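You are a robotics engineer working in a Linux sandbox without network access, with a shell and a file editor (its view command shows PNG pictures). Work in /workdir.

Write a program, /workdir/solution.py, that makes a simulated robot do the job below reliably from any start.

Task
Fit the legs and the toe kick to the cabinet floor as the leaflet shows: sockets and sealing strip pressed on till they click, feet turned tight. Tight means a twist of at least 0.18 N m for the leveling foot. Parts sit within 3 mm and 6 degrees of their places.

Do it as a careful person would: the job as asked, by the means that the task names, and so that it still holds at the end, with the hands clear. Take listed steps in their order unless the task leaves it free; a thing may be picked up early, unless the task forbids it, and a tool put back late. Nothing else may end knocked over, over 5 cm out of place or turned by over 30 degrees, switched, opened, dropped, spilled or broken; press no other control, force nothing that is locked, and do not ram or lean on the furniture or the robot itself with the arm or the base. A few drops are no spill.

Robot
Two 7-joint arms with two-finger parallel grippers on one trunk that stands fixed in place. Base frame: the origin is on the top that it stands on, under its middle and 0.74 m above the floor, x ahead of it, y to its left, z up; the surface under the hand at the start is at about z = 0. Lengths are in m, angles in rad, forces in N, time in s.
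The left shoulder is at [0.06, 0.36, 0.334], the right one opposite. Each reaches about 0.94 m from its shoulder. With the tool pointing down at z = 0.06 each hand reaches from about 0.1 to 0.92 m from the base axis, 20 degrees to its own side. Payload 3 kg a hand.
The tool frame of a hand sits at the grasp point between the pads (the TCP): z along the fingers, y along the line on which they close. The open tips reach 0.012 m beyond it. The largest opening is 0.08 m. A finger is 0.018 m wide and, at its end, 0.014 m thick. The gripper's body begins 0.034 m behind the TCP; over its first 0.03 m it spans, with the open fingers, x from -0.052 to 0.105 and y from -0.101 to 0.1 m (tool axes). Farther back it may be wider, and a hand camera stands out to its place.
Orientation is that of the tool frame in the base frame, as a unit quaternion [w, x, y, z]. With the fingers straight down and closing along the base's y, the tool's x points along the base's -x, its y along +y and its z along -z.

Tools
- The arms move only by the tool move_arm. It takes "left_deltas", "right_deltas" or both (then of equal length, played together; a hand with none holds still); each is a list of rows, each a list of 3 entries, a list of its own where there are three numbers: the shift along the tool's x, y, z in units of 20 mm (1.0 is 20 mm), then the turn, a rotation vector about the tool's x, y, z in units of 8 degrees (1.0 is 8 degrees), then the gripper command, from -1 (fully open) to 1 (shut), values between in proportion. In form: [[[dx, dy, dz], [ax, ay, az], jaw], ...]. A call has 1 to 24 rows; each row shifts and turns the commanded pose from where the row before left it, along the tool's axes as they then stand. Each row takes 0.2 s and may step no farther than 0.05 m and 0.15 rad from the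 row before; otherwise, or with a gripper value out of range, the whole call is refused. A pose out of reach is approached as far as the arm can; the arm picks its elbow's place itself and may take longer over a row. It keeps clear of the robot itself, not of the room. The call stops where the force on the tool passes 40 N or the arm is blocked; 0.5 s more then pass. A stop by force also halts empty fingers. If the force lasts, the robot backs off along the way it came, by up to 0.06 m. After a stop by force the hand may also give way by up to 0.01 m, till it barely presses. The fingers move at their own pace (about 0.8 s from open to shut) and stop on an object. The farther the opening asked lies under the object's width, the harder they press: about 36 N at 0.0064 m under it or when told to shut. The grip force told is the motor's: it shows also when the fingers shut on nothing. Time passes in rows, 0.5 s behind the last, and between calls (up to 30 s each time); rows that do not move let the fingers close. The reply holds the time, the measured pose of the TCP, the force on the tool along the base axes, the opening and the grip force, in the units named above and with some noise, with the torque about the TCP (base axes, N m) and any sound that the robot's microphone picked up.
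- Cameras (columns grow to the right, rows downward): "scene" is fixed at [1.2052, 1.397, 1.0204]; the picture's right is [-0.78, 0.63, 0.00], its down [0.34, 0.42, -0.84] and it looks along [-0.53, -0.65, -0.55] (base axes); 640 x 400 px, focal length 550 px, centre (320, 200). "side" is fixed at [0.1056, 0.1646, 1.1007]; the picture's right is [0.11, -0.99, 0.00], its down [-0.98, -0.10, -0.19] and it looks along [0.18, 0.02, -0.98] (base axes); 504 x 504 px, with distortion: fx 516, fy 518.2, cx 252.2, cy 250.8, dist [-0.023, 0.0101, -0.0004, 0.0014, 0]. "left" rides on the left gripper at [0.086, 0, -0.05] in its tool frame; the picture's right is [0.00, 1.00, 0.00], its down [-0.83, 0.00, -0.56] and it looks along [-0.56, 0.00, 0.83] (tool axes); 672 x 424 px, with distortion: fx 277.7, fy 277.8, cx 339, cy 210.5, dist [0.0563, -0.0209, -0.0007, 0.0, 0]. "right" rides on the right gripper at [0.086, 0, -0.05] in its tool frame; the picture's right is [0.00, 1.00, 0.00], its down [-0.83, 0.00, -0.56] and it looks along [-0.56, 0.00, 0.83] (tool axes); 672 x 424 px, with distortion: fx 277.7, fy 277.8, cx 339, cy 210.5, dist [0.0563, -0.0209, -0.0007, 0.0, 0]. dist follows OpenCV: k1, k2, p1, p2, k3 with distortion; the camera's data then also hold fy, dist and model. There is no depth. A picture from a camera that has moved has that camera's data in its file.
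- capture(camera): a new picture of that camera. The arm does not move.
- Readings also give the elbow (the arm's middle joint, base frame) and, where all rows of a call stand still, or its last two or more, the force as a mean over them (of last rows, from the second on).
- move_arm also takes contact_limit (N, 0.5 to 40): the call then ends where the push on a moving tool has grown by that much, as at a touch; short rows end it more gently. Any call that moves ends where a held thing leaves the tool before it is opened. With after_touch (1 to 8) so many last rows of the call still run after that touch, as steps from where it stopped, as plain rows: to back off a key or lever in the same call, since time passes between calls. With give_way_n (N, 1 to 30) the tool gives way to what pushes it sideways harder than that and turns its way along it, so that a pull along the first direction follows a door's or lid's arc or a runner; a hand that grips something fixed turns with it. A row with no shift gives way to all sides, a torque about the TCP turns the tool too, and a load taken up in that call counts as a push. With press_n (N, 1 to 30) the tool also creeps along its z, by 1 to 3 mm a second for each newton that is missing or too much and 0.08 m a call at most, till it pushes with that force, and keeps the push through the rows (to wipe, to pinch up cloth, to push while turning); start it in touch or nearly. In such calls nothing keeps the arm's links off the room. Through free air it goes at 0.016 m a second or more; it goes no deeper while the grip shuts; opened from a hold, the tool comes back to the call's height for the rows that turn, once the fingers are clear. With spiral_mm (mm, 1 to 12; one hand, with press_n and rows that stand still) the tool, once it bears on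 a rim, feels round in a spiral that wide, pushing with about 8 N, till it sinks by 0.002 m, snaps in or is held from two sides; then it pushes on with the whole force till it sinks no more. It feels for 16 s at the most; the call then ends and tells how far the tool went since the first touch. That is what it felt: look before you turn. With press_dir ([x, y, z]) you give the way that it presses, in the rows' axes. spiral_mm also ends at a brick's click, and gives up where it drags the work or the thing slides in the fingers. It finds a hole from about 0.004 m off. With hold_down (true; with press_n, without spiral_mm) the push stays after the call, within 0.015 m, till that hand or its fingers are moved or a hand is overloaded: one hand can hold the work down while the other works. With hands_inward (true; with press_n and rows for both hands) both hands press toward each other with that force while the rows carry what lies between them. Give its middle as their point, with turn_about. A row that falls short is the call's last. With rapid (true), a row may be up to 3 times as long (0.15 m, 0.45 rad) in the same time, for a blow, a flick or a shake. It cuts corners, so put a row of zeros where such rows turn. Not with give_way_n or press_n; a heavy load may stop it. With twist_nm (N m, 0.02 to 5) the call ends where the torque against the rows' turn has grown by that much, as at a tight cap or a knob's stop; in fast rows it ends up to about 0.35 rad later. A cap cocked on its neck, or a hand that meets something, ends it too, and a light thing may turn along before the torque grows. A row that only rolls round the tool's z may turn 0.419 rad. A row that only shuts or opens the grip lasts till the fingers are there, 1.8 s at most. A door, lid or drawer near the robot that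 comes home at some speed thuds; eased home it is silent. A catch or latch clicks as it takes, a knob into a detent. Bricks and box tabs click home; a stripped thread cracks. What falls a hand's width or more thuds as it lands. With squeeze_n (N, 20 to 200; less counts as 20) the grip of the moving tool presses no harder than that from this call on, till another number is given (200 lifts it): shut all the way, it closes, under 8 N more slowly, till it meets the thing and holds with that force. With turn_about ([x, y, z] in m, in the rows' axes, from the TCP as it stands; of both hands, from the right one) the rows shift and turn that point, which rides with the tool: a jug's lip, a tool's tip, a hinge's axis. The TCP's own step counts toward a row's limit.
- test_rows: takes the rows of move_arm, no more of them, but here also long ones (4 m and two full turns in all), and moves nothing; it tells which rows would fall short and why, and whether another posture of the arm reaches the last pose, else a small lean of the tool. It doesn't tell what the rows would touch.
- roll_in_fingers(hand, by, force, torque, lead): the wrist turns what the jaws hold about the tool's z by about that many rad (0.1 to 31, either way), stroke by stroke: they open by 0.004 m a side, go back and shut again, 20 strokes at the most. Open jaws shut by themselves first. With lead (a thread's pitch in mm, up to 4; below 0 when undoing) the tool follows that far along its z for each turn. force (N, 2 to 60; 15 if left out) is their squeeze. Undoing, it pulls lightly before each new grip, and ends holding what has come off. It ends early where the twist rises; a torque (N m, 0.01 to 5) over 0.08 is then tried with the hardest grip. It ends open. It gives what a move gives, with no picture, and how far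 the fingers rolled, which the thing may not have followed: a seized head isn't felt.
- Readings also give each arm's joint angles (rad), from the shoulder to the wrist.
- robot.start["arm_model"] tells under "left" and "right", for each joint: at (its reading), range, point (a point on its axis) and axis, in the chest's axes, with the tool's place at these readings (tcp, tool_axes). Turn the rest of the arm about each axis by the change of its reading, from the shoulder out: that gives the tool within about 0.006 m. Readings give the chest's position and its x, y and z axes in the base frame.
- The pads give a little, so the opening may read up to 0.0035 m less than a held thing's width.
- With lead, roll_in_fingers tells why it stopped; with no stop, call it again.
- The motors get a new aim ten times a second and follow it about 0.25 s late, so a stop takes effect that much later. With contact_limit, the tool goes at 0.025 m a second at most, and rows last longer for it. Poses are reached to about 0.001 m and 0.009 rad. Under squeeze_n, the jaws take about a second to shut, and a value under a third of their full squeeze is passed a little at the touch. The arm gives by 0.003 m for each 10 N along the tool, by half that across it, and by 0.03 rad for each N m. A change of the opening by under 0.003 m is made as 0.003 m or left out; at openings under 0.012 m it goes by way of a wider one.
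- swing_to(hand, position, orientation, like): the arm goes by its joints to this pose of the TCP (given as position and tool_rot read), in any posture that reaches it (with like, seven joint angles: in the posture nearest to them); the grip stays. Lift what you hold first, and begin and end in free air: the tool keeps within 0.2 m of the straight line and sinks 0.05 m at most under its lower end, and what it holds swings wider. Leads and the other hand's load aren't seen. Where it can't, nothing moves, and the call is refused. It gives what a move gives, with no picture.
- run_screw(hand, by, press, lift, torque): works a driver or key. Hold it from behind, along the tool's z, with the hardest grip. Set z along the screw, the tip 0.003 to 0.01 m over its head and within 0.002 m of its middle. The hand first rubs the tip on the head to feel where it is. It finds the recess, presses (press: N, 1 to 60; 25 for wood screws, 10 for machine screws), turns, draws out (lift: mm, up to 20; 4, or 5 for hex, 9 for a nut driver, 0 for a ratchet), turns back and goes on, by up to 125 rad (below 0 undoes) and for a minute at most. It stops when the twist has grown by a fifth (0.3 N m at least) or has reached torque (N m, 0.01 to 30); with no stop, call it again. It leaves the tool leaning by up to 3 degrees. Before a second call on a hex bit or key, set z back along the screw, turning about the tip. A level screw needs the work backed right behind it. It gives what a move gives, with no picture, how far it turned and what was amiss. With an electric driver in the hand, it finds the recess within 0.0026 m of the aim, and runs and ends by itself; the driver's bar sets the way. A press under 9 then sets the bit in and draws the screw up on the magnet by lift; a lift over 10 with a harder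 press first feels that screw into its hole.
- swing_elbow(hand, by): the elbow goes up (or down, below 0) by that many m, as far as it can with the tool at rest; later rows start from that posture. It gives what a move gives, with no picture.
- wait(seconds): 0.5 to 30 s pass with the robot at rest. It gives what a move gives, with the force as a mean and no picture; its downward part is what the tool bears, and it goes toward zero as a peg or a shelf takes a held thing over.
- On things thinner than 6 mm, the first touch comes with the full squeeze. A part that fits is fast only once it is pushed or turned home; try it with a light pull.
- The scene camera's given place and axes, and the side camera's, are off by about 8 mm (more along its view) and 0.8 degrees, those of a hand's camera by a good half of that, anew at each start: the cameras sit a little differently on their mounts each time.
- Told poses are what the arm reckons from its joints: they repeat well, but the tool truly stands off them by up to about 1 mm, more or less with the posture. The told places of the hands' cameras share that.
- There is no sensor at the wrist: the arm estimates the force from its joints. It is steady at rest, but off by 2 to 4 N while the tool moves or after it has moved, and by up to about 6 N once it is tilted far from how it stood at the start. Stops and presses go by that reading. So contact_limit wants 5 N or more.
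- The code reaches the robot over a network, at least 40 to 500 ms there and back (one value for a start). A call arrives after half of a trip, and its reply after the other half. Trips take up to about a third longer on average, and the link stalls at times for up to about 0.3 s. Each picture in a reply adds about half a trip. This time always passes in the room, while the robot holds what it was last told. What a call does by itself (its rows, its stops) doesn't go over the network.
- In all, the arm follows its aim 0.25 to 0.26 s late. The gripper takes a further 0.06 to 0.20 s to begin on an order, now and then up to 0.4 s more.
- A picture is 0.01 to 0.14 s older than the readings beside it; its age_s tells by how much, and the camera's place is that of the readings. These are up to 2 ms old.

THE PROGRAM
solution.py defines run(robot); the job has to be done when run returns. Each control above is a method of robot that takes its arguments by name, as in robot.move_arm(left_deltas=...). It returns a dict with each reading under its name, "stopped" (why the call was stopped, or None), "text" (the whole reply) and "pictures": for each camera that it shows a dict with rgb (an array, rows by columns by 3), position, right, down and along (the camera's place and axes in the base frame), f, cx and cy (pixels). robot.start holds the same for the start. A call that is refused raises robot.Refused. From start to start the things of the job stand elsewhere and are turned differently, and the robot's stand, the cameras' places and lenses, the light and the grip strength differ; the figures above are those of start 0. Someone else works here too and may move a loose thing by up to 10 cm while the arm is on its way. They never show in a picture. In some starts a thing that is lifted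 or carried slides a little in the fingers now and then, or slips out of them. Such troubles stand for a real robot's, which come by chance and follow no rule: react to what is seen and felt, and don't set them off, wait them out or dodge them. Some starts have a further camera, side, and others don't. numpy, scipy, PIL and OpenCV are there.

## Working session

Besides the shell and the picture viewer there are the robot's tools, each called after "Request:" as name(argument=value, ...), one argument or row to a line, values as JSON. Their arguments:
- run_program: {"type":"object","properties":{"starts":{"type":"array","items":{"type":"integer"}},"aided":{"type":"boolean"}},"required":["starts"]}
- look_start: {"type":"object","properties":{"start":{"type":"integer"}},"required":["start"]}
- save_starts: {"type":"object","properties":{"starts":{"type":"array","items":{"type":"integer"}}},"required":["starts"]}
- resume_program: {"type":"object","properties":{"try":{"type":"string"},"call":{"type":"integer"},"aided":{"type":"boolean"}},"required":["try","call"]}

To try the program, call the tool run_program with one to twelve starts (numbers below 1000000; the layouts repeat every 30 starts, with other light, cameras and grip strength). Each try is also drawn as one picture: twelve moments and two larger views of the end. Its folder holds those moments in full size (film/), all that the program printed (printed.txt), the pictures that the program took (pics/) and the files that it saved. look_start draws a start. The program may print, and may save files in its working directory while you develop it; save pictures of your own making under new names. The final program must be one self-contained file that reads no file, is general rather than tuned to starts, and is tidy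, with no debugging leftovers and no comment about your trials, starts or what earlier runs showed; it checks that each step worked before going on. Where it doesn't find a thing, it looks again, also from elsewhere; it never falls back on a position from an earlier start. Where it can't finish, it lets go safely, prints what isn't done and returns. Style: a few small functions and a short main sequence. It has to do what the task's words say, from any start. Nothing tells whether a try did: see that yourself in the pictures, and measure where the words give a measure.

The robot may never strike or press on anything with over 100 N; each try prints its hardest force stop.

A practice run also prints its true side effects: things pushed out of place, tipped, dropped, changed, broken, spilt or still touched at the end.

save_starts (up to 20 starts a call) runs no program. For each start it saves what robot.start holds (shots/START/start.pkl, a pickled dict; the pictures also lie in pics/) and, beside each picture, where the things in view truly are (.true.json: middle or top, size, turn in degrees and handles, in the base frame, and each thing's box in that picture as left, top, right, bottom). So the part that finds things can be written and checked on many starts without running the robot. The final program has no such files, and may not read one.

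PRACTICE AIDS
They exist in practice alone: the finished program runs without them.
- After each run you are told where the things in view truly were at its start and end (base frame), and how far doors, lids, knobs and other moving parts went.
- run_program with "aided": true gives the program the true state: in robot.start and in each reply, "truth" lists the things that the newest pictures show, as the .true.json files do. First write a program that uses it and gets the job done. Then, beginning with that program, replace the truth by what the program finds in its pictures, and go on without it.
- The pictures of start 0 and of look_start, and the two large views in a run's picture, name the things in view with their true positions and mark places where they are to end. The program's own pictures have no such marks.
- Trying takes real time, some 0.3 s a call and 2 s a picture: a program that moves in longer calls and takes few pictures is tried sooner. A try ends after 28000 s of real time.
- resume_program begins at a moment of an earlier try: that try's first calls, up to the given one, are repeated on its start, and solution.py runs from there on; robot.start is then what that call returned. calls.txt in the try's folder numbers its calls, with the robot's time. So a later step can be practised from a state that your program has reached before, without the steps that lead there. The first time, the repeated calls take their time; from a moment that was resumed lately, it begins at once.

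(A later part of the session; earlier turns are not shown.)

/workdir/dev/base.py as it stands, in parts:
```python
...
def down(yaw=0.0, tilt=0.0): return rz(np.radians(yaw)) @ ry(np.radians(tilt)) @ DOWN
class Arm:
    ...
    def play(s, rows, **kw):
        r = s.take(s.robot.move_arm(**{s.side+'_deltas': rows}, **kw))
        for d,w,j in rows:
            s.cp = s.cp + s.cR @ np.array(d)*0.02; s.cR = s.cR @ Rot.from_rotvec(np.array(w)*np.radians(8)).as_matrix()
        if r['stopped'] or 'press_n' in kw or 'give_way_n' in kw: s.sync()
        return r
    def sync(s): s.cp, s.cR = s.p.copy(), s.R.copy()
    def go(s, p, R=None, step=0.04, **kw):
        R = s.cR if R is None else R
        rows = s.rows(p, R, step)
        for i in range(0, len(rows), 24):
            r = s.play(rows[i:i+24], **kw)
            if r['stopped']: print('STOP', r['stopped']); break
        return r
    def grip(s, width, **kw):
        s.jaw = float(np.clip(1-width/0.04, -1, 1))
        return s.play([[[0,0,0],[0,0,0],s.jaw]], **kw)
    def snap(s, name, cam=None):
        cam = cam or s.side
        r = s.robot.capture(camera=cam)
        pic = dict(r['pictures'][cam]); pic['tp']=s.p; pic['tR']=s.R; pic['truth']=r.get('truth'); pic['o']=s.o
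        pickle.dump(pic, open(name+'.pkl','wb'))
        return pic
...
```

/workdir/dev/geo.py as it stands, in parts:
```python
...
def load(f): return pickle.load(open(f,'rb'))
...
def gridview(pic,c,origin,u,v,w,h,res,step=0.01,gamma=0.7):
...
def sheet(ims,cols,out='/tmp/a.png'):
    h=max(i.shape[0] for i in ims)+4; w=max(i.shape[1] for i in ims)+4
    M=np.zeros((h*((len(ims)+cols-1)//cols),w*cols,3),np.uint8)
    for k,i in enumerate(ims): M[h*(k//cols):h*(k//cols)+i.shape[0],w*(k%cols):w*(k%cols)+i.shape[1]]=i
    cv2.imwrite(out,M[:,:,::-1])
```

```bash
cd /workdir/dev && cat >> base.py <<'E'
def show(a, tag):
    r=a.r
    extra=[l for l in r['text'].split('\n') if not l.startswith(('left_','right_','chest','clock','left joints','right joints','stops so far'))]
    print(tag,'p',np.round(a.p*1000,1),'e',np.round((a.p-a.cp)*1000,1),'f',a.f,'tq',a.t,'o',a.o,extra or '')
def things(a,name,cam='left'):
    r=a.robot.capture(camera=cam)
    return [t for t in r['truth'] if t['name']==name]
def truth(a,name,near=None):
    l=things(a,name)
    if near is not None: l=sorted(l,key=lambda t:np.linalg.norm(np.array(t['centre'])[:2]-near[:2]))[:1]
    print('   ',name,[(t['centre'],t['yaw'],t['tilt'],t['foot_top_z']) for t in l])
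def travel(a,p,R,h=0.17):
    a.go([*a.cp[:2],max(h,a.cp[2])]); a.go([p[0],p[1],h],R); a.go(p,R)
    if np.linalg.norm(a.p-a.cp)>0.002: show(a,'SHORT'); print(a.r['left_joint angles'])
HOLES=np.array([[0.4232,0.2952,0],[0.4232,0.0952,0],[0.2632,0.2952,0],[0.2632,0.0952,0]])
Zv=np.array([0,0,1.])
E
cat > e6.py <<'E'
def run(robot):
    L, R = Arm(robot,'left'), Arm(robot,'right')
    R.go([0.35,-0.55,0.35], down(0))
    L.grip(0.055)
    for i,h in enumerate(HOLES):
        D=down(90)
        p=np.array([0.455-0.065*i,0.46,0.036])
        travel(L,p+0.03*Zv,D,0.13); L.go(p); L.grip(0); L.go(p+0.02*Zv,step=0.005)
        if i%2: D=down(0)
        travel(L,h+0.056*Zv,D,0.13); print(L.r['left_joint angles'])
        L.go(h+0.046*Zv,step=0.003); show(L,'s46')
        L.go(h+0.034*Zv,step=0.003); show(L,'s34')
        L.grip(0.055); L.go(h+0.1*Zv)
    truth(L,'leg socket')
    for i,h in enumerate(HOLES):
        D=down(0)
        p=np.array([0.455-0.065*i,0.54,0.060])
        travel(L,p+0.04*Zv,D); L.go(p); L.grip(0); show(L,'tube'); L.go(p+0.03*Zv,step=0.005)
        travel(L,h+0.135*Zv,D); L.snap('tube_over%d'%i)
        L.go(h+0.110*Zv)
        for z in ((104,98,92,86,84,82,80,78) if i==0 else (98,80)):
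            L.go(h+z/1000*Zv,step=0.003); show(L,'t%d'%z)
        L.grip(0.055); L.go(h+0.15*Zv)
    truth(L,'leg tube'); L.snap('tubes')
E
cat base.py e6.py > ../solution.py
```

```text
(no output)
```

Request:
run_program(
  starts=[0],
  aided=true,
)

```text
start 0: the program ran to its end; ended at 225 s after 127 calls; force stops 1, the hardest at 40 N; side effects: none; picture: runs/008_start0/film.png
truly, at the start (base frame, m): leg tube middle [0.26, 0.54, 0.038], turned 0.0 degrees; leg tube middle [0.325, 0.54, 0.038], turned 0.0 degrees; leg tube middle [0.39, 0.54, 0.038], turned 0.0 degrees; leg tube middle [0.455, 0.54, 0.038], turned 0.0 degrees; toe kick clip middle [0.313, 0.615, 0.012], turned -90.0 degrees; toe kick clip middle [0.437, 0.611, 0.012], turned -78.0 degrees; toe kick middle [0.38, -0.146, 0.046], turned -180.0 degrees; vent grille middle [0.597, 0.553, 0.025], turned 0.0 degrees; leg socket middle [0.26, 0.46, 0.023], turned 0.0 degrees; leveling foot middle [0.255, -0.06, 0.022], turned 0.0 degrees; leg socket middle [0.325, 0.46, 0.023], turned 0.0 degrees; leveling foot middle [0.332, -0.06, 0.022], turned 0.0 degrees; leg socket middle [0.39, 0.46, 0.023], turned 0.0 degrees; leveling foot middle [0.409, -0.06, 0.022], turned 0.0 degrees; leg socket middle [0.455, 0.46, 0.023], turned 0.0 degrees; leveling foot middle [0.486, -0.06, 0.022], turned 0.0 degrees
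truly, at the end (base frame, m): leg tube middle [0.26, 0.54, 0.038], turned 0.0 degrees; leg tube middle [0.301, 0.431, 0.053], turned 0.0 degrees; leg tube middle [0.423, 0.095, 0.061], turned 0.0 degrees; leg tube middle [0.423, 0.295, 0.061], turned 0.0 degrees; toe kick clip middle [0.313, 0.615, 0.012], turned -90.0 degrees; toe kick clip middle [0.437, 0.611, 0.012], turned -78.0 degrees; toe kick middle [0.38, -0.146, 0.046], turned -180.0 degrees; vent grille middle [0.597, 0.553, 0.025], turned 0.0 degrees; leg socket middle [0.26, 0.46, 0.023], turned 0.0 degrees; leveling foot middle [0.255, -0.06, 0.022], turned 0.0 degrees; leg socket middle [0.314, 0.398, 0.023], turned 29.0 degrees; leveling foot middle [0.332, -0.06, 0.022], turned 0.0 degrees; leg socket middle [0.423, 0.095, 0.026], turned -90.0 degrees; leveling foot middle [0.409, -0.06, 0.022], turned 0.0 degrees; leg socket middle [0.423, 0.295, 0.026], turned 0.0 degrees; leveling foot middle [0.486, -0.06, 0.022], turned 0.0 degrees
78 p [429.1 295.5  79.7] e [5.9 0.3 1.7] f [-4.3 -1.2 26.4] tq [-0.11  0.41  0.07] o 0.0274 
SHORT p [395.  540.3  97.5] e [ 5.   0.3 -2.5] f [0.3 2.5 1.7] tq [-0.33  0.15  0.07] o 0.0555 
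[-1.251, 0.068, 0.723, 2.784, -0.157, 0.309, -0.382]
tube p [395.5 540.4  57.1] e [ 5.5  0.4 -2.9] f [0.6 1.2 0.8] tq [-0.17  0.15 -0.09] o 0.0274 
SHORT p [428.2  96.3 131.2] e [ 5.   1.1 -3.8] f [-0.5  1.1  1. ] tq [-0.09  0.06  0.09] o 0.0274 
[-1.169, -0.412, 1.874, 2.515, 0.709, 0.623, 0.12]
t98 p [428.3  95.5  94. ] e [ 5.1  0.3 -4. ] f [-1.   0.4  1.6] tq [-0.18  0.02 -0.01] o 0.0274 
t80 p [428.7  95.3  80. ] e [ 5.5  0.1 -0. ] f [-4.7  0.7 14.3] tq [-0.22  0.1   0.07] o 0.0274 
SHORT p [330.8 540.4  97.7] e [ 5.8  0.4 -2.3] f [-0.8  2.   1.1] tq [-0.2   0.1   0.11] o 0.0555 
[-1.211, -0.087, 0.684, 2.951, 0.197, 0.264, -0.723]
tube p [330.6 541.1  57.2] e [ 5.6  1.1 -2.8] f [0.3 1.  3. ] tq [-0.18  0.1   0.13] o 0.0274 
SHORT p [305.5 430.5 156.1] e [ 42.3 135.3  21.1] f [0.6 2.6 1.3] tq [-0.39  0.11  0.1 ] o 0.0274 ['left hand out of reach, approached as far as the arm can: row 1 (row 1: joint 2, 4 at its end (1 is at the shoulder); short by 0.024 m and 0.0 rad)']
[-1.269, -1.723, 1.47, 3.033, 1.482, 1.735, -1.159]
t98 p [307.2 431.7 130.8] e [ 44.  136.5  32.8] f [0.3 2.  1.3] tq [-0.22  0.19 -0.02] o 0.0274 ["left hand out of reach, approached as far as the arm can: row 1 (row 1: the arm would meet the robot's body; short by 0.003 m and 0.0 rad)"]
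t80 p [307.1 431.7 113.4] e [ 43.9 136.5  33.4] f [-0.6  1.   0.5] tq [-0.19  0.03  0.12] o 0.0274 
SHORT p [304.3 677.  132.9] e [ 44.3 137.   32.9] f [0.4 1.  0.9] tq [-0.23  0.06  0.  ] o 0.0555 
[-2.375, -1.037, 1.597, 2.606, 1.286, 1.108, -1.761]
tube p [304.2 676.4  92.6] e [ 44.2 136.4  32.6] f [1.  1.5 1.1] tq [-0.16  0.24  0.17] o 0.0 
SHORT p [305.9 420.1 177. ] e [ 42.7 324.9  42. ] f [0.4 1.5 2.2] tq [-0.14  0.13  0.02] o 0.0 ["left hand out of reach, approached as far as the arm can: row 1 (row 1: the arm would meet the robot's body; short by 0.009 m and 0.0 rad)"]
[-1.236, -1.655, 1.349, 3.023, 1.351, 1.688, -1.121]
t98 p [306.  419.8 171. ] e [ 42.8 324.6  73. ] f [0.2 1.  2.8] tq [-0.15  0.13  0.15] o 0.0 
t80 p [306.  419.8 171. ] e [ 42.8 324.6  91. ] f [0.2 1.  2.7] tq [-0.14  0.12  0.14] o 0.0 
    leg tube [([0.26, 0.54, 0.038], 0.0, 0, [0.0, 0.075]), ([0.301, 0.431, 0.053], 0.0, 0, [0.015, 0.09]), ([0.423, 0.095, 0.061], 0.0, 0, [0.023, 0.098]), ([0.423, 0.295, 0.061], 0.0, 0, [0.023, 0.098])]
```

```bash
cd /workdir/runs/008_start0; head -36 printed.txt | cut -c1-330
```

```text
[-0.291, 0.206, 0.367, 2.782, -0.408, 0.183, 2.042]
s46 p [423.  294.6  47.3] e [-0.2 -0.6  1.3] f [-0.4  2.5  6.9] tq [-0.23  0.26  0.07] o 0.0386 
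s34 p [423.3 294.7  38.5] e [ 0.1 -0.5  4.5] f [-3.8  4.  15.5] tq [-0.37  0.29 -0.03] o 0.0386 ['heard: snap']
[0.379, 0.323, 0.206, 2.543, -0.241, 0.29, 0.81]
s46 p [423.5  94.7  47.5] e [ 0.3 -0.5  1.5] f [-1.7 -0.7  6.3] tq [-0.2   0.19  0.02] o 0.0386 
s34 p [423.5  94.7  38.8] e [ 0.3 -0.5  4.8] f [-2.5 -1.5 12.5] tq [0.07 0.43 0.07] o 0.0386 ['heard: snap']
SHORT p [312.4 425.6  56. ] e [ 49.2 130.4  -0. ] f [0.2 1.1 1.8] tq [-0.14  0.04  0.09] o 0.0386 
[-1.377, -1.213, 1.827, 2.978, 1.766, 1.173, 0.365]
[-1.377, -1.213, 1.827, 2.978, 1.766, 1.173, 0.365]
s46 p [312.8 425.8  47.4] e [ 49.6 130.6   1.4] f [-1.   0.9  8.6] tq [-0.22  0.11  0.11] o 0.0386 
s34 p [312.9 427.1  44.2] e [ 49.7 131.9  10.2] f [-0.8 -3.3 34.5] tq [-0.01  0.06  0.18] o 0.0386 
SHORT p [309.7 591.1  66.1] e [4.970e+01 1.311e+02 1.000e-01] f [0.5 2.2 1.6] tq [-0.19  0.13  0.1 ] o 0.0555 
[-2.121, -1.222, 1.775, 2.752, 1.621, 1.175, -0.134]
STOP stopped in row 2 (left hand): the force on the tool passed its limit at 40 N (the readings are from after the stop); the commanded pose is now the measured one
[-1.339, -1.342, 1.801, 2.99, 1.752, 1.314, -0.311]
s46 p [267.5  95.9  42.6] e [ 4.3  0.7 -3.4] f [-0.1  1.8  1.7] tq [-0.19  0.05 -0.04] o 0.0 
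s34 p [267.2  96.   30.5] e [ 4.   0.8 -3.5] f [-1.   2.7  2. ] tq [-0.35  0.11  0.11] o 0.0 
    leg socket [([0.26, 0.46, 0.023], 0.0, 0, [0.003, 0.042]), ([0.314, 0.398, 0.023], 29.0, 102, [-0.012, 0.058]), ([0.423, 0.095, 0.026], -90.0, 0, [0.006, 0.045]), ([0.423, 0.295, 0.026], 0.0, 0, [0.006, 0.045])]
SHORT p [460.2 540.3  97.6] e [ 5.2  0.3 -2.4] f [-0.1  1.4  2.1] tq [-0.05  0.03  0.06] o 0.0555 
[-1.241, 0.239, 0.745, 2.585, -0.419, 0.414, -0.122]
tube p [460.2 540.9  56.9] e [ 5.2  0.9 -3.1] f [0.3 0.5 2.7] tq [-0.1   0.04  0.07] o 0.0274 
SHORT p [427.5 295.7 131.6] e [ 4.3  0.5 -3.4] f [2.1 1.7 2.9] tq [-0.2   0.3   0.02] o 0.0274 
[-0.997, -0.243, 1.283, 2.789, 0.522, 0.482, -0.197]
t104 p [428.  295.6 101.1] e [ 4.8  0.4 -2.9] f [0.5 1.9 0.7] tq [-0.23  0.16  0.09] o 0.0274 
t98 p [427.9 295.4  94.4] e [ 4.7  0.2 -3.6] f [ 0.9 -0.1  1.1] tq [-0.15  0.16  0.09] o 0.0274 
t92 p [428.2 295.6  88.4] e [ 5.   0.4 -3.6] f [0.  0.4 1.4] tq [-0.11  0.11  0.06] o 0.0274 
t86 p [428.2 295.4  82.8] e [ 5.   0.2 -3.2] f [-0.1  2.1  2.4] tq [-0.22  0.16  0.03] o 0.0274 
t84 p [427.8 295.4  80.6] e [ 4.6  0.2 -3.4] f [0.1 1.7 2.7] tq [-0.16  0.13  0.06] o 0.0274 
t82 p [428.2 295.5  79.7] e [ 5.   0.3 -2.3] f [-1.6  1.   9.1] tq [-0.1   0.22  0.04] o 0.0274 
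t80 p [428.5 295.6  79.6] e [ 5.3  0.4 -0.4] f [-3.7  0.4 18.2] tq [-0.07  0.38  0.03] o 0.0274 
t78 p [429.1 295.5  79.7] e [5.9 0.3 1.7] f [-4.3 -1.2 26.4] tq [-0.11  0.41  0.07] o 0.0274 
SHORT p [395.  540.3  97.5] e [ 5.   0.3 -2.5] f [0.3 2.5 1.7] tq [-0.33  0.15  0.07] o 0.0555 
[-1.251, 0.068, 0.723, 2.784, -0.157, 0.309, -0.382]
tube p [395.5 540.4  57.1] e [ 5.5  0.4 -2.9] f [0.6 1.2 0.8] tq [-0.17  0.15 -0.09] o 0.0274 
SHORT p [428.2  96.3 131.2] e [ 5.   1.1 -3.8] f [-0.5  1.1  1. ] tq [-0.09  0.06  0.09] o 0.0274 
[-1.169, -0.412, 1.874, 2.515, 0.709, 0.623, 0.12]
```

View /workdir/runs/008_start0/film.png

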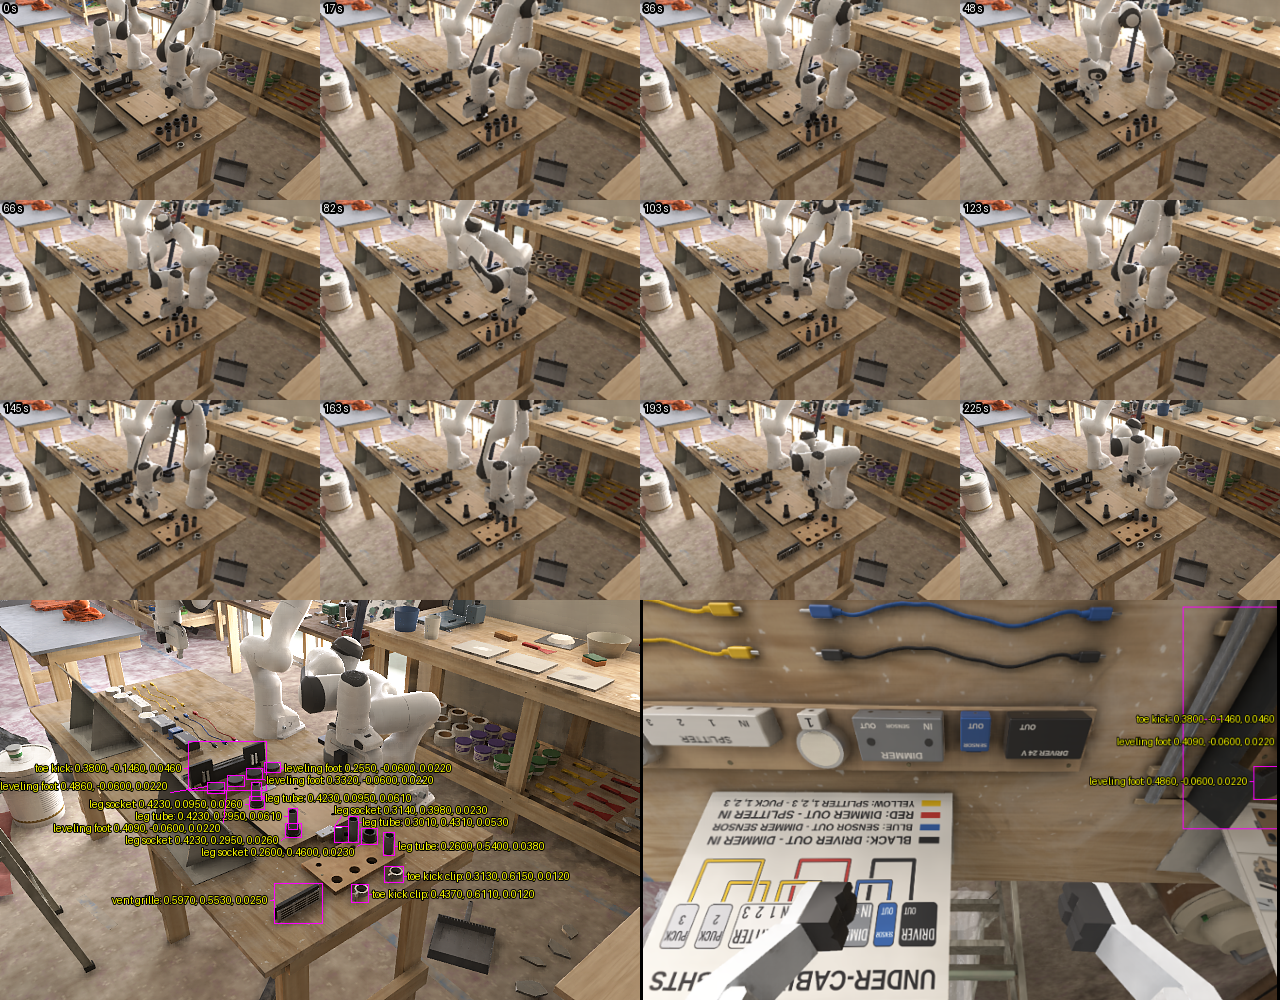

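```bash
cd /workdir/dev && cat > kin.py <<'E'
import numpy as np, pickle
from scipy.spatial.transform import Rotation as Rot
from scipy.optimize import least_squares
S=pickle.load(open('/workdir/shots/0/start.pkl','rb'))
def fk(side,q,pts=False):
    m=S['arm_model'][side]; R=np.eye(3); t=np.zeros(3); P=[]
    for a,p,d in zip(m['axis'],m['point'],np.array(q)-m['at']):
        a=np.array(a); p=np.array(p); P.append(R@p+t+[0,0,0.334]); Q=Rot.from_rotvec(a/np.linalg.norm(a)*d).as_matrix()
        t=t+R@(p-Q@p); R=R@Q
    out=R@m['tcp']+t+[0,0,0.334], R@np.array(m['tool_axes']).T
    return (*out,np.array(P)) if pts else out
def ik(side,p,R,q0,w=1e-3):
    rg=np.array(S['arm_model'][side]['range'])
    def f(q):
        a,B=fk(side,q); return np.r_[a-p,0.2*Rot.from_matrix(B@R.T).as_rotvec(),w*(q-q0)]
    s=least_squares(f,np.clip(q0,rg[:,0]+1e-3,rg[:,1]-1e-3),bounds=rg.T); return s.x,np.linalg.norm(s.fun[:6])
def margin(side,q):
    rg=np.array(S['arm_model'][side]['range']); return np.minimum(q-rg[:,0],rg[:,1]-q)
E
cat > t4.py <<'E'
from kin import *
exec(open('base.py').read())
np.set_printoptions(precision=2,suppress=True,linewidth=200)
rg=np.array(S['arm_model']['left']['range']); rng=np.random.default_rng(0)
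for p,yaw in (([0.263,0.295,0.04],0),([0.263,0.295,0.14],0),([0.26,0.46,0.036],90),([0.16,0.543,0.02],20),([0.16,0.543,0.15],20)):
    print(p,yaw); seen=[]
    for k in range(60):
        q0=rng.uniform(rg[:,0],rg[:,1]); q,e=ik('left',np.array(p),down(yaw),q0,1e-4)
        if e<1e-3 and abs(q[0])<2.0 and all(np.abs(q-s).max()>0.5 for s in seen):
            P=fk('left',q,True)[2]
            if P[3][2]>0.4: seen.append(q); print('  ',q,'m',margin('left',q).min().round(2),'elbow',P[3],'wrist',P[4])
E
python3 t4.py
```

```text
[0.263, 0.295, 0.04] 0
   [ 1.68 -0.48 -1.97  3.04 -1.76  0.45  1.46] m 0.0 elbow [0.16 0.52 0.6 ] wrist [0.25 0.38 0.25]
   [-1.46  0.48  1.18  3.04 -1.76  0.45  1.46] m 0.0 elbow [0.16 0.52 0.6 ] wrist [0.25 0.38 0.25]
   [-0.38  0.17  0.26  2.98 -1.79  0.05  1.67] m 0.05 elbow [0.19 0.39 0.63] wrist [0.27 0.38 0.25]
   [ 0.39  0.26 -0.29  2.79 -2.53 -0.13 -3.64] m 0.0 elbow [0.21 0.32 0.62] wrist [0.34 0.34 0.25]
   [ 1.19  0.18 -0.44  2.99  1.78  0.08 -1.02] m 0.04 elbow [0.14 0.25 0.63] wrist [0.22 0.22 0.25]
   [-0.61  0.48  1.18  3.04  1.38 -0.45 -0.84] m 0.0 elbow [0.25 0.4  0.6 ] wrist [0.2  0.23 0.25]
   [ 0.23  0.24  0.37  2.85  2.26 -0.11 -1.67] m 0.19 elbow [0.2  0.3  0.62] wrist [0.27 0.21 0.25]
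   [ 1.24  0.49 -1.18  3.03 -1.38 -0.46  1.46] m 0.0 elbow [0.19 0.22 0.6 ] wrist [0.25 0.38 0.25]
   [-1.06 -0.48  1.96  3.04  1.76  0.45 -0.83] m 0.0 elbow [0.04 0.17 0.6 ] wrist [0.2  0.23 0.25]
   [ 1.73  0.27 -0.92  3.01  1.75  0.22 -0.93] m 0.02 elbow [0.1  0.22 0.63] wrist [0.21 0.22 0.25]
   [ 0.34  0.22 -0.37  2.89 -2.09 -0.09  2.07] m 0.01 elbow [0.21 0.34 0.63] wrist [0.3  0.37 0.25]
[0.263, 0.295, 0.14] 0
   [ 1.38 -0.15 -0.96  2.78  2.86 -0.47 -2.47] m 0.0 elbow [0.13 0.37 0.65] wrist [0.33 0.24 0.35]
   [-0.76 -0.15  0.96  2.78 -2.86 -0.47 -3.19] m 0.0 elbow [0.11 0.31 0.65] wrist [0.35 0.3  0.35]
   [-1.37  0.4   1.93  2.84  2.4  -0.57 -1.9 ] m 0.0 elbow [0.15 0.44 0.64] wrist [0.29 0.21 0.35]
[0.26, 0.46, 0.036] 90
   [ 1.38  0.68 -1.2   3.02  1.79  0.64  0.01] m 0.02 elbow [0.18 0.16 0.56] wrist [0.26 0.37 0.24]
   [-0.43  0.3  -0.13  2.7  -2.86 -0.15 -2.4 ] m 0.0 elbow [0.21 0.44 0.61] wrist [0.32 0.52 0.24]
   [-0.38  0.27 -0.35  2.8  -2.29 -0.13 -3.14] m 0.24 elbow [0.2  0.45 0.62] wrist [0.26 0.55 0.24]
   [-0.59  0.22 -0.24  2.91 -1.89 -0.06 -3.65] m 0.0 elbow [0.17 0.46 0.62] wrist [0.22 0.54 0.24]
   [-1.65 -0.87  1.92  3.03  1.83  0.84  0.07] m 0.01 elbow [0.16 0.11 0.51] wrist [0.25 0.37 0.24]
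   [ 0.06  0.2  -0.12  2.95  1.78  0.02 -0.27] m 0.09 elbow [0.2  0.36 0.63] wrist [0.28 0.38 0.24]
   [-1.43  0.62  1.18  2.98  1.4  -0.58 -0.14] m 0.0 elbow [0.16 0.56 0.57] wrist [0.27 0.37 0.24]
   [ 1.71 -0.62 -1.97  2.98  1.4  -0.58 -0.14] m 0.0 elbow [0.16 0.56 0.57] wrist [0.27 0.37 0.24]
   [-0.51  0.25  0.37  2.85  2.08 -0.1  -0.67] m 0.18 elbow [0.21 0.41 0.62] wrist [0.31 0.39 0.24]
[0.16, 0.543, 0.02] 20
   [ 0.13 -0.9  -2.03  3.04 -1.95  0.86  0.36] m 0.0 elbow [-0.2   0.47  0.5 ] wrist [0.07 0.54 0.23]
   [ 0.87  0.9  -1.11  3.04  1.95  0.86 -1.8 ] m 0.0 elbow [0.29 0.2  0.5 ] wrist [0.21 0.47 0.23]
   [-1.5   0.3   0.08  2.86 -2.2   0.03  1.12] m 0.17 elbow [0.08 0.53 0.61] wrist [0.1  0.6  0.23]
   [-1.2   0.33 -0.09  2.77 -2.59 -0.05  1.67] m 0.27 elbow [0.12 0.53 0.61] wrist [0.14 0.63 0.23]
   [ 0.89 -0.36 -2.46  2.95 -1.96  0.24  0.72] m 0.09 elbow [-0.01  0.53  0.61] wrist [0.08 0.57 0.23]
[0.16, 0.543, 0.15] 20
   [ 0.78  0.35 -2.07  2.83 -2.55 -0.57  1.66] m 0.01 elbow [0.16 0.36 0.64] wrist [0.14 0.63 0.36]
   [-0.17 -0.19 -0.79  2.79  2.86 -0.5  -3.5 ] m 0.0 elbow [0.05 0.42 0.66] wrist [0.23 0.6  0.36]
```

```bash
cd /workdir/dev && cat > t5.py <<'E'
from kin import *
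exec(open('base.py').read())
np.set_printoptions(precision=2,suppress=True,linewidth=200)
def best(side,p,R):
    # elbow-up solution: q3 near 0
    p=np.array(p); sh=0.36 if side=='left' else -0.36; a=np.arctan2(p[1]-sh,p[0]-0.06)*(-1 if side=='left' else 1)
    rg=np.array(S['arm_model'][side]['range'])
    def f(q):
        t,B=fk(side,q); return np.r_[t-p,0.2*Rot.from_matrix(B@R.T).as_rotvec(),0.003*q[2],0.003*max(0,q[3]-2.9)*10]
    s=least_squares(f,[a,0,0,2.6,0,0.7,0],bounds=rg.T); return s.x,np.linalg.norm(s.fun[:6])
for name,p,zs in (('hole',[0.263,0.295],(0.04,0.14)),('sock',[0.26,0.46],(0.038,0.12)),('sock2',[0.325,0.46],(0.038,0.12)),('tube',[0.26,0.54],(0.06,0.15)),('clip',[0.16,0.543],(0.02,0.15))):
    for yaw in {'hole':(-20,0),'sock':(45,60,75,90),'sock2':(60,75,90),'tube':(0,30),'clip':(-25,0,25,60)}[name]:
        for tilt in (20,30):
            o=[best('left',[*p,z],down(yaw,tilt)) for z in zs]
            print(name,yaw,tilt,*[f'{q} e={e*1000:.0f}' for q,e in o])
E
python3 t5.py
```

```text
hole -20 20 [ 0.29  0.06  0.02  3.03 -0.04  0.4  -0.  ] e=1 [ 1.39 -1.34 -1.43  2.95 -1.13  1.6   0.83] e=0
hole -20 30 [ 0.31  0.12  0.    2.92 -0.03  0.62 -0.  ] e=0 [ 0.32 -0.31 -0.01  2.95 -0.02  1.03 -0.01] e=0
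hole 0 20 [ 0.47  0.06 -0.14  3.03  0.31  0.4   0.02] e=1 [-0.84 -1.36  1.42  2.95  1.17  1.67 -0.64] e=0
hole 0 30 [ 0.29  0.12 -0.03  2.93  0.23  0.62  0.04] e=0 [ 0.18 -0.32  0.06  2.95  0.15  1.02  0.11] e=0
sock 45 20 [-0.29  0.09 -0.16  3.    0.33  0.41  0.01] e=0 [-0.83 -0.35  0.39  3.04  0.32  0.8   0.03] e=1
sock 45 30 [-0.51  0.14 -0.    2.89  0.23  0.62  0.05] e=0 [-0.56 -0.21  0.02  2.93  0.16  0.94  0.12] e=0
sock 60 20 [-0.2   0.09 -0.24  3.    0.58  0.41  0.03] e=0 [-1.6  -0.85  1.32  2.98  1.06  1.23 -0.29] e=0
sock 60 30 [-0.53  0.14 -0.02  2.91  0.44  0.61  0.08] e=0 [-0.67 -0.23  0.08  2.95  0.3   0.92  0.21] e=0
sock 75 20 [-0.18  0.09 -0.25  3.    0.82  0.4   0.06] e=0 [-1.69 -1.15  1.42  2.98  1.28  1.52 -0.2 ] e=0
sock 75 30 [-0.51  0.13 -0.06  2.93  0.66  0.59  0.09] e=0 [-0.85 -0.26  0.22  2.98  0.48  0.9   0.27] e=0
sock 90 20 [-0.22  0.09 -0.21  3.01  1.05  0.39  0.1 ] e=0 [-1.7  -1.2   1.42  3.02  1.37  1.57  0.01] e=0
sock 90 30 [-0.48  0.12 -0.11  2.95  0.9   0.58  0.1 ] e=0 [-1.13 -0.33  0.5   3.02  0.72  0.92  0.3 ] e=0
sock2 60 20 [-0.38  0.17 -0.    2.85  0.5   0.46  0.18] e=0 [-0.44 -0.17  0.    2.89  0.3   0.73  0.36] e=0
sock2 60 30 [-0.46  0.22 -0.    2.75  0.46  0.68  0.16] e=0 [-0.49 -0.08 -0.    2.79  0.34  0.92  0.28] e=0
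sock2 75 20 [-0.38  0.16 -0.    2.86  0.71  0.43  0.24] e=0 [-0.5  -0.19  0.05  2.92  0.43  0.69  0.48] e=0
sock2 75 30 [-0.48  0.21 -0.    2.78  0.67  0.64  0.2 ] e=0 [-0.53 -0.11 -0.    2.83  0.48  0.87  0.39] e=0
sock2 90 20 [-0.36  0.16 -0.    2.87  0.95  0.4   0.28] e=0 [-0.62 -0.22  0.18  2.96  0.6   0.65  0.59] e=0
sock2 90 30 [-0.48  0.19 -0.    2.81  0.9   0.6   0.22] e=0 [-0.55 -0.15 -0.    2.89  0.64  0.8   0.49] e=0
tube 0 20 [-0.7   0.04  0.01  2.91 -0.47  0.5  -0.24] e=0 [-0.57 -0.33 -0.08  2.93 -0.31  0.85 -0.4 ] e=0
tube 0 30 [-0.62  0.11  0.    2.81 -0.46  0.71 -0.19] e=0 [-0.58 -0.22 -0.    2.83 -0.33  1.01 -0.33] e=0
tube 30 20 [-0.72  0.06  0.    2.89 -0.13  0.54 -0.07] e=0 [-0.7  -0.3  -0.    2.89 -0.08  0.89 -0.12] e=0
tube 30 30 [-0.7   0.13  0.    2.77 -0.12  0.76 -0.06] e=0 [-0.69 -0.18  0.    2.78 -0.09  1.06 -0.1 ] e=0
clip -25 20 [-1.09  0.18 -0.03  2.98 -1.62  0.34  0.06] e=0 [ 0.26 -1.73 -1.4   3.04 -1.46  2.12 -0.28] e=18
clip -25 30 [-1.02  0.19  0.08  2.97 -1.42  0.53  0.04] e=0 [ 0.41 -1.73 -1.42  3.04 -1.49  2.28 -0.15] e=7
clip 0 20 [-1.39  0.19  0.24  2.98 -1.25  0.38  0.1 ] e=0 [ 0.19 -1.73 -1.42  3.03 -1.4   2.09  0.09] e=1
clip 0 30 [-1.14  0.2   0.16  2.94 -1.01  0.55  0.04] e=0 [ 0.33 -1.34 -1.35  2.96 -1.23  1.9   0.16] e=0
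clip 25 20 [-1.67  0.21  0.47  2.98 -0.97  0.41  0.22] e=0 [ 0.17 -1.73 -1.44  2.96 -1.31  2.06  0.48] e=0
clip 25 30 [-1.12  0.21  0.1   2.92 -0.6   0.54  0.02] e=0 [-0.66 -0.41 -0.28  2.99 -0.38  1.07 -0.18] e=0
clip 60 20 [-2.32  0.38  0.91  2.95 -0.97  0.51  0.63] e=0 [ 0.02 -1.58 -1.45  2.94 -1.18  1.83  0.92] e=0
clip 60 30 [-1.07  0.21  0.    2.91 -0.02  0.54  0.  ] e=0 [-1.06 -0.36 -0.    2.95 -0.01  1.07 -0.01] e=0
```

```bash
cd /workdir/dev && python3 - <<'E'
s=open('base.py').read()
s=s.replace("if r['stopped'] or 'press_n' in kw","if r['stopped'] or 'out of reach' in r['text'] or 'press_n' in kw")
s+='''
def travel(a,p,R,h=0.17):
    a.go([*a.cp[:2],max(h,a.cp[2])]); a.go([p[0],p[1],h],R); a.go(p,R)
    if np.linalg.norm(a.p-p)>0.0012:
        show(a,'SHORT'); a.sync(); a.go(p,R); show(a,'  again')
    print('   q',a.r[a.side+'_joint angles'])
'''
open('base.py','w').write(s)
E
cat > e6.py <<'E'
def run(robot):
    L, R = Arm(robot,'left'), Arm(robot,'right')
    R.go([0.35,-0.55,0.35], down(0))
    L.grip(0.055)
    for i,h in enumerate(HOLES):
        t=(0,0,30,30)[i]
        D=down(90 if i<3 else 75,t)
        p=np.array([0.455-0.065*i,0.46,0.038])
        travel(L,p+0.03*Zv,D,0.115); L.go(p,step=0.01,contact_limit=8); show(L,'at'); L.grip(0); L.go(p+0.02*Zv,step=0.005)
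        D=down(0,t)
        travel(L,h+0.058*Zv,D,0.115); L.snap('sock_over%d'%i)
        L.go(h+0.048*Zv,step=0.003); show(L,'s48')
        L.go(h+0.036*Zv,step=0.003); show(L,'s36')
        L.grip(0.055); L.go(h+0.1*Zv)
    truth(L,'leg socket')
    for i,h in enumerate(HOLES):
        t=(0,0,30,30)[i]
        D=down(0,t)
        p=np.array([0.455-0.065*i,0.54,0.060])
        travel(L,p+0.04*Zv,D,0.14); L.go(p); L.grip(0); show(L,'tube'); L.go(p+0.03*Zv,step=0.005)
        travel(L,h+0.135*Zv,D); L.snap('tube_over%d'%i)
        L.go(h+0.110*Zv)
        for z in (98,80):
            L.go(h+z/1000*Zv,step=0.003); show(L,'t%d'%z)
        L.grip(0.055); L.go(h+0.15*Zv)
    truth(L,'leg tube'); L.snap('tubes')
E
cat base.py e6.py > ../solution.py
```

```text
(no output)
```

Request:
run_program(
  starts=[0],
  aided=true,
)

```text
start 0: the program ran to its end; ended at 208 s after 131 calls; force stops 0; side effects: none; picture: runs/009_start0/film.png
truly, at the start (base frame, m): leg tube middle [0.26, 0.54, 0.038], turned 0.0 degrees; leg tube middle [0.325, 0.54, 0.038], turned 0.0 degrees; leg tube middle [0.39, 0.54, 0.038], turned 0.0 degrees; leg tube middle [0.455, 0.54, 0.038], turned 0.0 degrees; toe kick clip middle [0.313, 0.615, 0.012], turned -90.0 degrees; toe kick clip middle [0.437, 0.611, 0.012], turned -78.0 degrees; toe kick middle [0.38, -0.146, 0.046], turned -180.0 degrees; vent grille middle [0.597, 0.553, 0.025], turned 0.0 degrees; leg socket middle [0.26, 0.46, 0.023], turned 0.0 degrees; leveling foot middle [0.255, -0.06, 0.022], turned 0.0 degrees; leg socket middle [0.325, 0.46, 0.023], turned 0.0 degrees; leveling foot middle [0.332, -0.06, 0.022], turned 0.0 degrees; leg socket middle [0.39, 0.46, 0.023], turned 0.0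 degrees; leveling foot middle [0.409, -0.06, 0.022], turned 0.0 degrees; leg socket middle [0.455, 0.46, 0.023], turned 0.0 degrees; leveling foot middle [0.486, -0.06, 0.022], turned 0.0 degrees
truly, at the end (base frame, m): leg tube middle [0.264, 0.096, 0.056], turned 0.0 degrees; leg tube middle [0.264, 0.295, 0.056], turned 0.0 degrees; leg tube middle [0.423, 0.095, 0.061], turned 0.0 degrees; leg tube middle [0.423, 0.295, 0.061], turned 0.0 degrees; toe kick clip middle [0.313, 0.615, 0.012], turned -90.0 degrees; toe kick clip middle [0.437, 0.611, 0.012], turned -78.0 degrees; toe kick middle [0.38, -0.146, 0.046], turned -180.0 degrees; vent grille middle [0.597, 0.553, 0.025], turned 0.0 degrees; leg socket middle [0.26, 0.46, 0.023], turned 0.0 degrees; leveling foot middle [0.255, -0.06, 0.022], turned 0.0 degrees; leg socket middle [0.325, 0.46, 0.023], turned 0.0 degrees; leveling foot middle [0.332, -0.06, 0.022], turned 0.0 degrees; leg socket middle [0.423, 0.095, 0.026], turned -90.0 degrees; leveling foot middle [0.409, -0.06, 0.022], turned 0.0 degrees; leg socket middle [0.423, 0.295, 0.026], turned -90.0 degrees; leveling foot middle [0.486, -0.06, 0.022], turned 0.0 degrees
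 o 0.0276 
t80 p [424.4 294.9  83.1] e [ 1.2 -0.3  3.1] f [-7.5  0.9 20.1] tq [-0.09  0.21  0.09] o 0.0276 
   q [-2.047, 0.382, 1.365, 2.733, -0.888, 0.494, 0.131]
tube p [391.2 540.2  60.7] e [1.2 0.2 0.7] f [1.  2.6 2.4] tq [-0.31  0.24 -0.01] o 0.0276 
SHORT p [426.5  96.2 135.4] e [3.3 1.  0.4] f [0.9 2.  2.2] tq [-0.3   0.17  0.08] o 0.0276 
  again p [422.   94.2 134.6] e [-1.2 -1.  -0.4] f [0.9 2.5 1.4] tq [-0.22  0.27  0.07] o 0.0276 
   q [-1.658, -0.126, 2.32, 2.566, 0.188, 0.501, 0.501]
t98 p [423.1  94.1  97.5] e [-0.1 -1.1 -0.5] f [3.2 4.2 2.3] tq [-0.08  0.02  0.12] o 0.0276 
t80 p [423.4  94.1  83.5] e [ 0.2 -1.1  3.5] f [-0.4  5.6 13.5] tq [-0.11  0.    0.06] o 0.0276 
SHORT p [324.  538.8 100. ] e [-1.  -1.2  0. ] f [-1.3  3.1  2.2] tq [-0.31 -0.01  0.21] o 0.0555 
  again p [325.  540.6  99.2] e [ 0.   0.6 -0.8] f [-1.   1.2  1.8] tq [-0.17 -0.01  0.09] o 0.0555 
   q [-1.785, 0.293, 1.236, 2.628, -0.614, 1.018, -0.005]
tube p [324.4 540.4  59.3] e [-0.6  0.4 -0.7] f [1.4 2.3 1.5] tq [-0.38  0.34  0.15] o 0.0276 
SHORT p [262.1 295.4 132.9] e [-1.1  0.2 -2.1] f [-1.8  1.5  1.7] tq [-0.22 -0.1   0.18] o 0.0276 
  again p [264.1 294.7 135.3] e [ 0.9 -0.5  0.3] f [-0.1  2.   0.8] tq [-0.31  0.12  0.04] o 0.0276 
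   q [-0.817, -0.656, 1.225, 2.906, 0.723, 1.241, -0.356]
t98 p [264.  294.8  98.7] e [ 0.8 -0.4  0.7] f [-1.6  2.2  2.5] tq [-0.25 -0.1   0.25] o 0.0276 
t80 p [264.  295.   80.4] e [ 0.8 -0.2  0.4] f [-0.6  1.3  0.3] tq [-0.3   0.04  0.16] o 0.0276 
SHORT p [261.7 540.3 101. ] e [1.7 0.3 1. ] f [ 0.3  1.5 -0.1] tq [-0.19  0.22  0.14] o 0.0555 
  again p [260.1 540.3 100. ] e [0.1 0.3 0. ] f [-0.9  1.8  0.4] tq [-0.2   0.07  0.2 ] o 0.0555 
   q [-1.906, -0.234, 1.401, 2.85, -0.061, 0.782, -0.513]
tube p [260.1 539.9  59.5] e [ 0.1 -0.1 -0.5] f [0.9 2.8 2. ] tq [-0.32  0.14  0.21] o 0.0276 
SHORT p [262.   94.6 133.9] e [-1.2 -0.6 -1.1] f [-0.1  2.5 -0.6] tq [-0.22  0.23  0.19] o 0.0276 
  again p [264.1  95.5 134.9] e [ 0.9  0.3 -0.1] f [-0.9  3.2 -0.1] tq [-0.3   0.14  0.14] o 0.0276 
   q [-0.766, -0.668, 1.567, 2.599, 0.986, 1.358, -0.002]
t98 p [263.6  95.2  97.8] e [ 0.4  0.  -0.2] f [1.  2.3 1.4] tq [-0.28  0.2   0.16] o 0.0276 
t80 p [263.8  95.8  80.3] e [0.6 0.6 0.3] f [0.8 2.6 2.2] tq [-0.18  0.04  0.11] o 0.0276 
    leg tube [([0.264, 0.096, 0.056], 0.0, 0, [0.018, 0.093]), ([0.264, 0.295, 0.056], 0.0, 0, [0.018, 0.093]), ([0.423, 0.095, 0.061], 0.0, 0, [0.023, 0.098]), ([0.423, 0.295, 0.061], 0.0, 0, [0.023, 0.098])]
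```

```bash
cd /workdir/runs/009_start0; head -22 printed.txt | cut -c1-250; tail -2 calls.txt
```

```text
   q [-0.511, 0.208, 0.225, 2.684, -0.182, 0.258, 1.456]
at p [454.8 460.2  38.2] e [-0.2  0.2  0.2] f [0.7 0.6 0.6] tq [-0.05  0.13  0.04] o 0.0549 
   q [-0.257, 0.194, 0.34, 2.789, -0.386, 0.18, 0.463]
s48 p [423.6 294.6  49.8] e [ 0.4 -0.6  1.8] f [-2.6  2.2  6.4] tq [-0.19  0.26  0.03] o 0.0382 
s36 p [423.9 294.6  41.7] e [ 0.7 -0.6  5.7] f [-4.7  0.4 19.6] tq [-0.27  0.02  0.  ] o 0.0384 ['heard: snap']
SHORT p [390.3 459.9  69.2] e [ 0.3 -0.1  1.2] f [0.8 1.5 2. ] tq [-0.22  0.16  0.04] o 0.0553 
  again p [389.6 460.5  67.6] e [-0.4  0.5 -0.4] f [0.6 2.  2. ] tq [-0.18  0.12  0.04] o 0.0553 
   q [-0.717, 0.108, 0.361, 2.876, -0.223, 0.171, 1.431]
at p [390.2 460.3  37.7] e [ 0.2  0.3 -0.3] f [0.4 1.1 1.6] tq [-0.11  0.13  0.07] o 0.0553 
SHORT p [424.1  96.1  56.6] e [ 0.9  0.9 -1.4] f [-1.8  1.3  2. ] tq [-0.24 -0.07  0.16] o 0.0384 
  again p [423.5  95.1  58.7] e [ 0.3 -0.1  0.7] f [-1.9  2.2  1.6] tq [-0.26 -0.1   0.07] o 0.0384 
   q [-0.096, 0.398, 0.618, 2.506, -0.665, 0.386, 1.115]
s48 p [423.4  94.3  50.1] e [ 0.2 -0.9  2.1] f [-1.8  0.7  4.5] tq [-0.11  0.05  0.13] o 0.0384 
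s36 p [423.5  94.5  40.5] e [ 0.3 -0.7  4.5] f [-3.2  3.  14.7] tq [-0.09  0.1   0.13] o 0.0384 ['heard: snap']
SHORT p [324.4 459.1  69.7] e [-0.6 -0.9  1.7] f [-0.2  0.4  1.2] tq [0.02 0.08 0.28] o 0.0553 
  again p [325.4 460.5  68.8] e [0.4 0.5 0.8] f [-0.4  0.8  1.9] tq [-0.05  0.11  0.16] o 0.0553 
   q [-0.962, 0.066, 0.443, 2.852, 0.749, 0.642, 0.363]
STOP stopped in row 2 (left hand): the force on the tool changed by as much as was asked; the commanded pose now lies on the row's line, as far along as the tool got
at p [325.3 460.6  61.7] e [0. 0. 0.] f [0.6 0.9 3.6] tq [0.   0.2  0.06] o 0.0553 ["stopped in row 2 (left hand): the force on the tool changed by as much as was asked; the commanded pose now lies on the row's line, as far along as the tool got"]
   q [-0.585, 0.052, 0.81, 2.943, 0.129, 0.677, 0.112]
s48 p [263.5 294.7  48. ] e [ 0.3 -0.5  0. ] f [0.8 2.4 1.8] tq [-0.33  0.17  0.23] o 0.0 
s36 p [263.3 294.8  35.8] e [ 0.1 -0.4 -0.2] f [1.2 2.6 2.2] tq [-0.22  0.23  0.19] o 0.0 
130 207.4 s capture
131 207.9 s capture
```

```bash
cd /workdir/dev && cat > e7.py <<'E'
def cam_at(a, c, yaw, tilt):
    R = down(yaw, tilt)
    return a.go(np.array(c) - R @ np.array([0.086,0,-0.05]), R)
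def run(robot):
    L, R = Arm(robot,'left'), Arm(robot,'right')
    R.go([0.40,-0.15,0.32], down(0))
    cam_at(R,[0.40,-0.08,0.36],90,-45)
    L.go([0.40,0.3,0.30],down(0)); show(L,'L'); show(R,'R'); pickle.dump((L.p,L.R),open('L1.pkl','wb')); R.snap('h1')
    L.go([0.40,0.25,0.30],down(-90)); pickle.dump((L.p,L.R),open('L2.pkl','wb')); R.snap('h2')
    L.go([0.40,0.3,0.30],down(0))
    L.go([0.40,0.25,0.30],down(90)); pickle.dump((L.p,L.R),open('L3.pkl','wb')); R.snap('h3')
E
cat base.py e7.py > ../solution.py
```

```text
(no output)
```

Request:
run_program(
  starts=[0],
  aided=true,
)

```text
start 0: the program ran to its end; ended at 21 s after 9 calls; force stops 0; side effects: none; picture: runs/010_start0/film.png
truly, at the start (base frame, m): leg tube middle [0.26, 0.54, 0.038], turned 0.0 degrees; leg tube middle [0.325, 0.54, 0.038], turned 0.0 degrees; leg tube middle [0.39, 0.54, 0.038], turned 0.0 degrees; leg tube middle [0.455, 0.54, 0.038], turned 0.0 degrees; toe kick clip middle [0.313, 0.615, 0.012], turned -90.0 degrees; toe kick clip middle [0.437, 0.611, 0.012], turned -78.0 degrees; toe kick middle [0.38, -0.146, 0.046], turned -180.0 degrees; vent grille middle [0.597, 0.553, 0.025], turned 0.0 degrees; leg socket middle [0.26, 0.46, 0.023], turned 0.0 degrees; leveling foot middle [0.255, -0.06, 0.022], turned 0.0 degrees; leg socket middle [0.325, 0.46, 0.023], turned 0.0 degrees; leveling foot middle [0.332, -0.06, 0.022], turned 0.0 degrees; leg socket middle [0.39, 0.46, 0.023], turned 0.0 degrees; leveling foot middle [0.409, -0.06, 0.022], turned 0.0 degrees; leg socket middle [0.455, 0.46, 0.023], turned 0.0 degrees; leveling foot middle [0.486, -0.06, 0.022], turned 0.0 degrees
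truly, at the end (base frame, m): leg tube middle [0.26, 0.54, 0.038], turned 0.0 degrees; leg tube middle [0.325, 0.54, 0.038], turned 0.0 degrees; leg tube middle [0.39, 0.54, 0.038], turned 0.0 degrees; leg tube middle [0.455, 0.54, 0.038], turned 0.0 degrees; toe kick clip middle [0.313, 0.615, 0.012], turned -90.0 degrees; toe kick clip middle [0.437, 0.611, 0.012], turned -78.0 degrees; toe kick middle [0.38, -0.146, 0.046], turned -180.0 degrees; vent grille middle [0.597, 0.553, 0.025], turned 0.0 degrees; leg socket middle [0.26, 0.46, 0.023], turned 0.0 degrees; leveling foot middle [0.255, -0.06, 0.022], turned 0.0 degrees; leg socket middle [0.325, 0.46, 0.023], turned 0.0 degrees; leveling foot middle [0.332, -0.06, 0.022], turned 0.0 degrees; leg socket middle [0.39, 0.46, 0.023], turned 0.0 degrees; leveling foot middle [0.409, -0.06, 0.022], turned 0.0 degrees; leg socket middle [0.455, 0.46, 0.023], turned 0.0 degrees; leveling foot middle [0.486, -0.06, 0.022], turned 0.0 degrees
L p [400.  300.1 299.4] e [ 0.   0.1 -0.6] f [-1.   1.4  2.3] tq [-0.19  0.06 -0.01] o 0.08 
R p [400.3  16.3 384.6] e [ 0.3  0.1 -0.9] f [-3.   0.5  1.3] tq [-0.34 -0.29  0.04] o 0.08
```

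```bash
cd /workdir/dev; cat > t6.py <<'E'
from geo import *
R=load('cal0.pkl')['right']; A='../runs/010_start0/'
ims=[]
for i in (1,2,3):
    p,M=load(A+f'L{i}.pkl'); pic=load(A+f'h{i}.pkl')
    pic['position']=pic['position']-p
    ims.append(gridview(pic,R,[-0.13,0,0.14],[1,0,0],[0,0,-1],0.26,0.17,0.00042,0.02))
sheet(ims,3)
E
python3 t6.py
```

```text
(no output)
```

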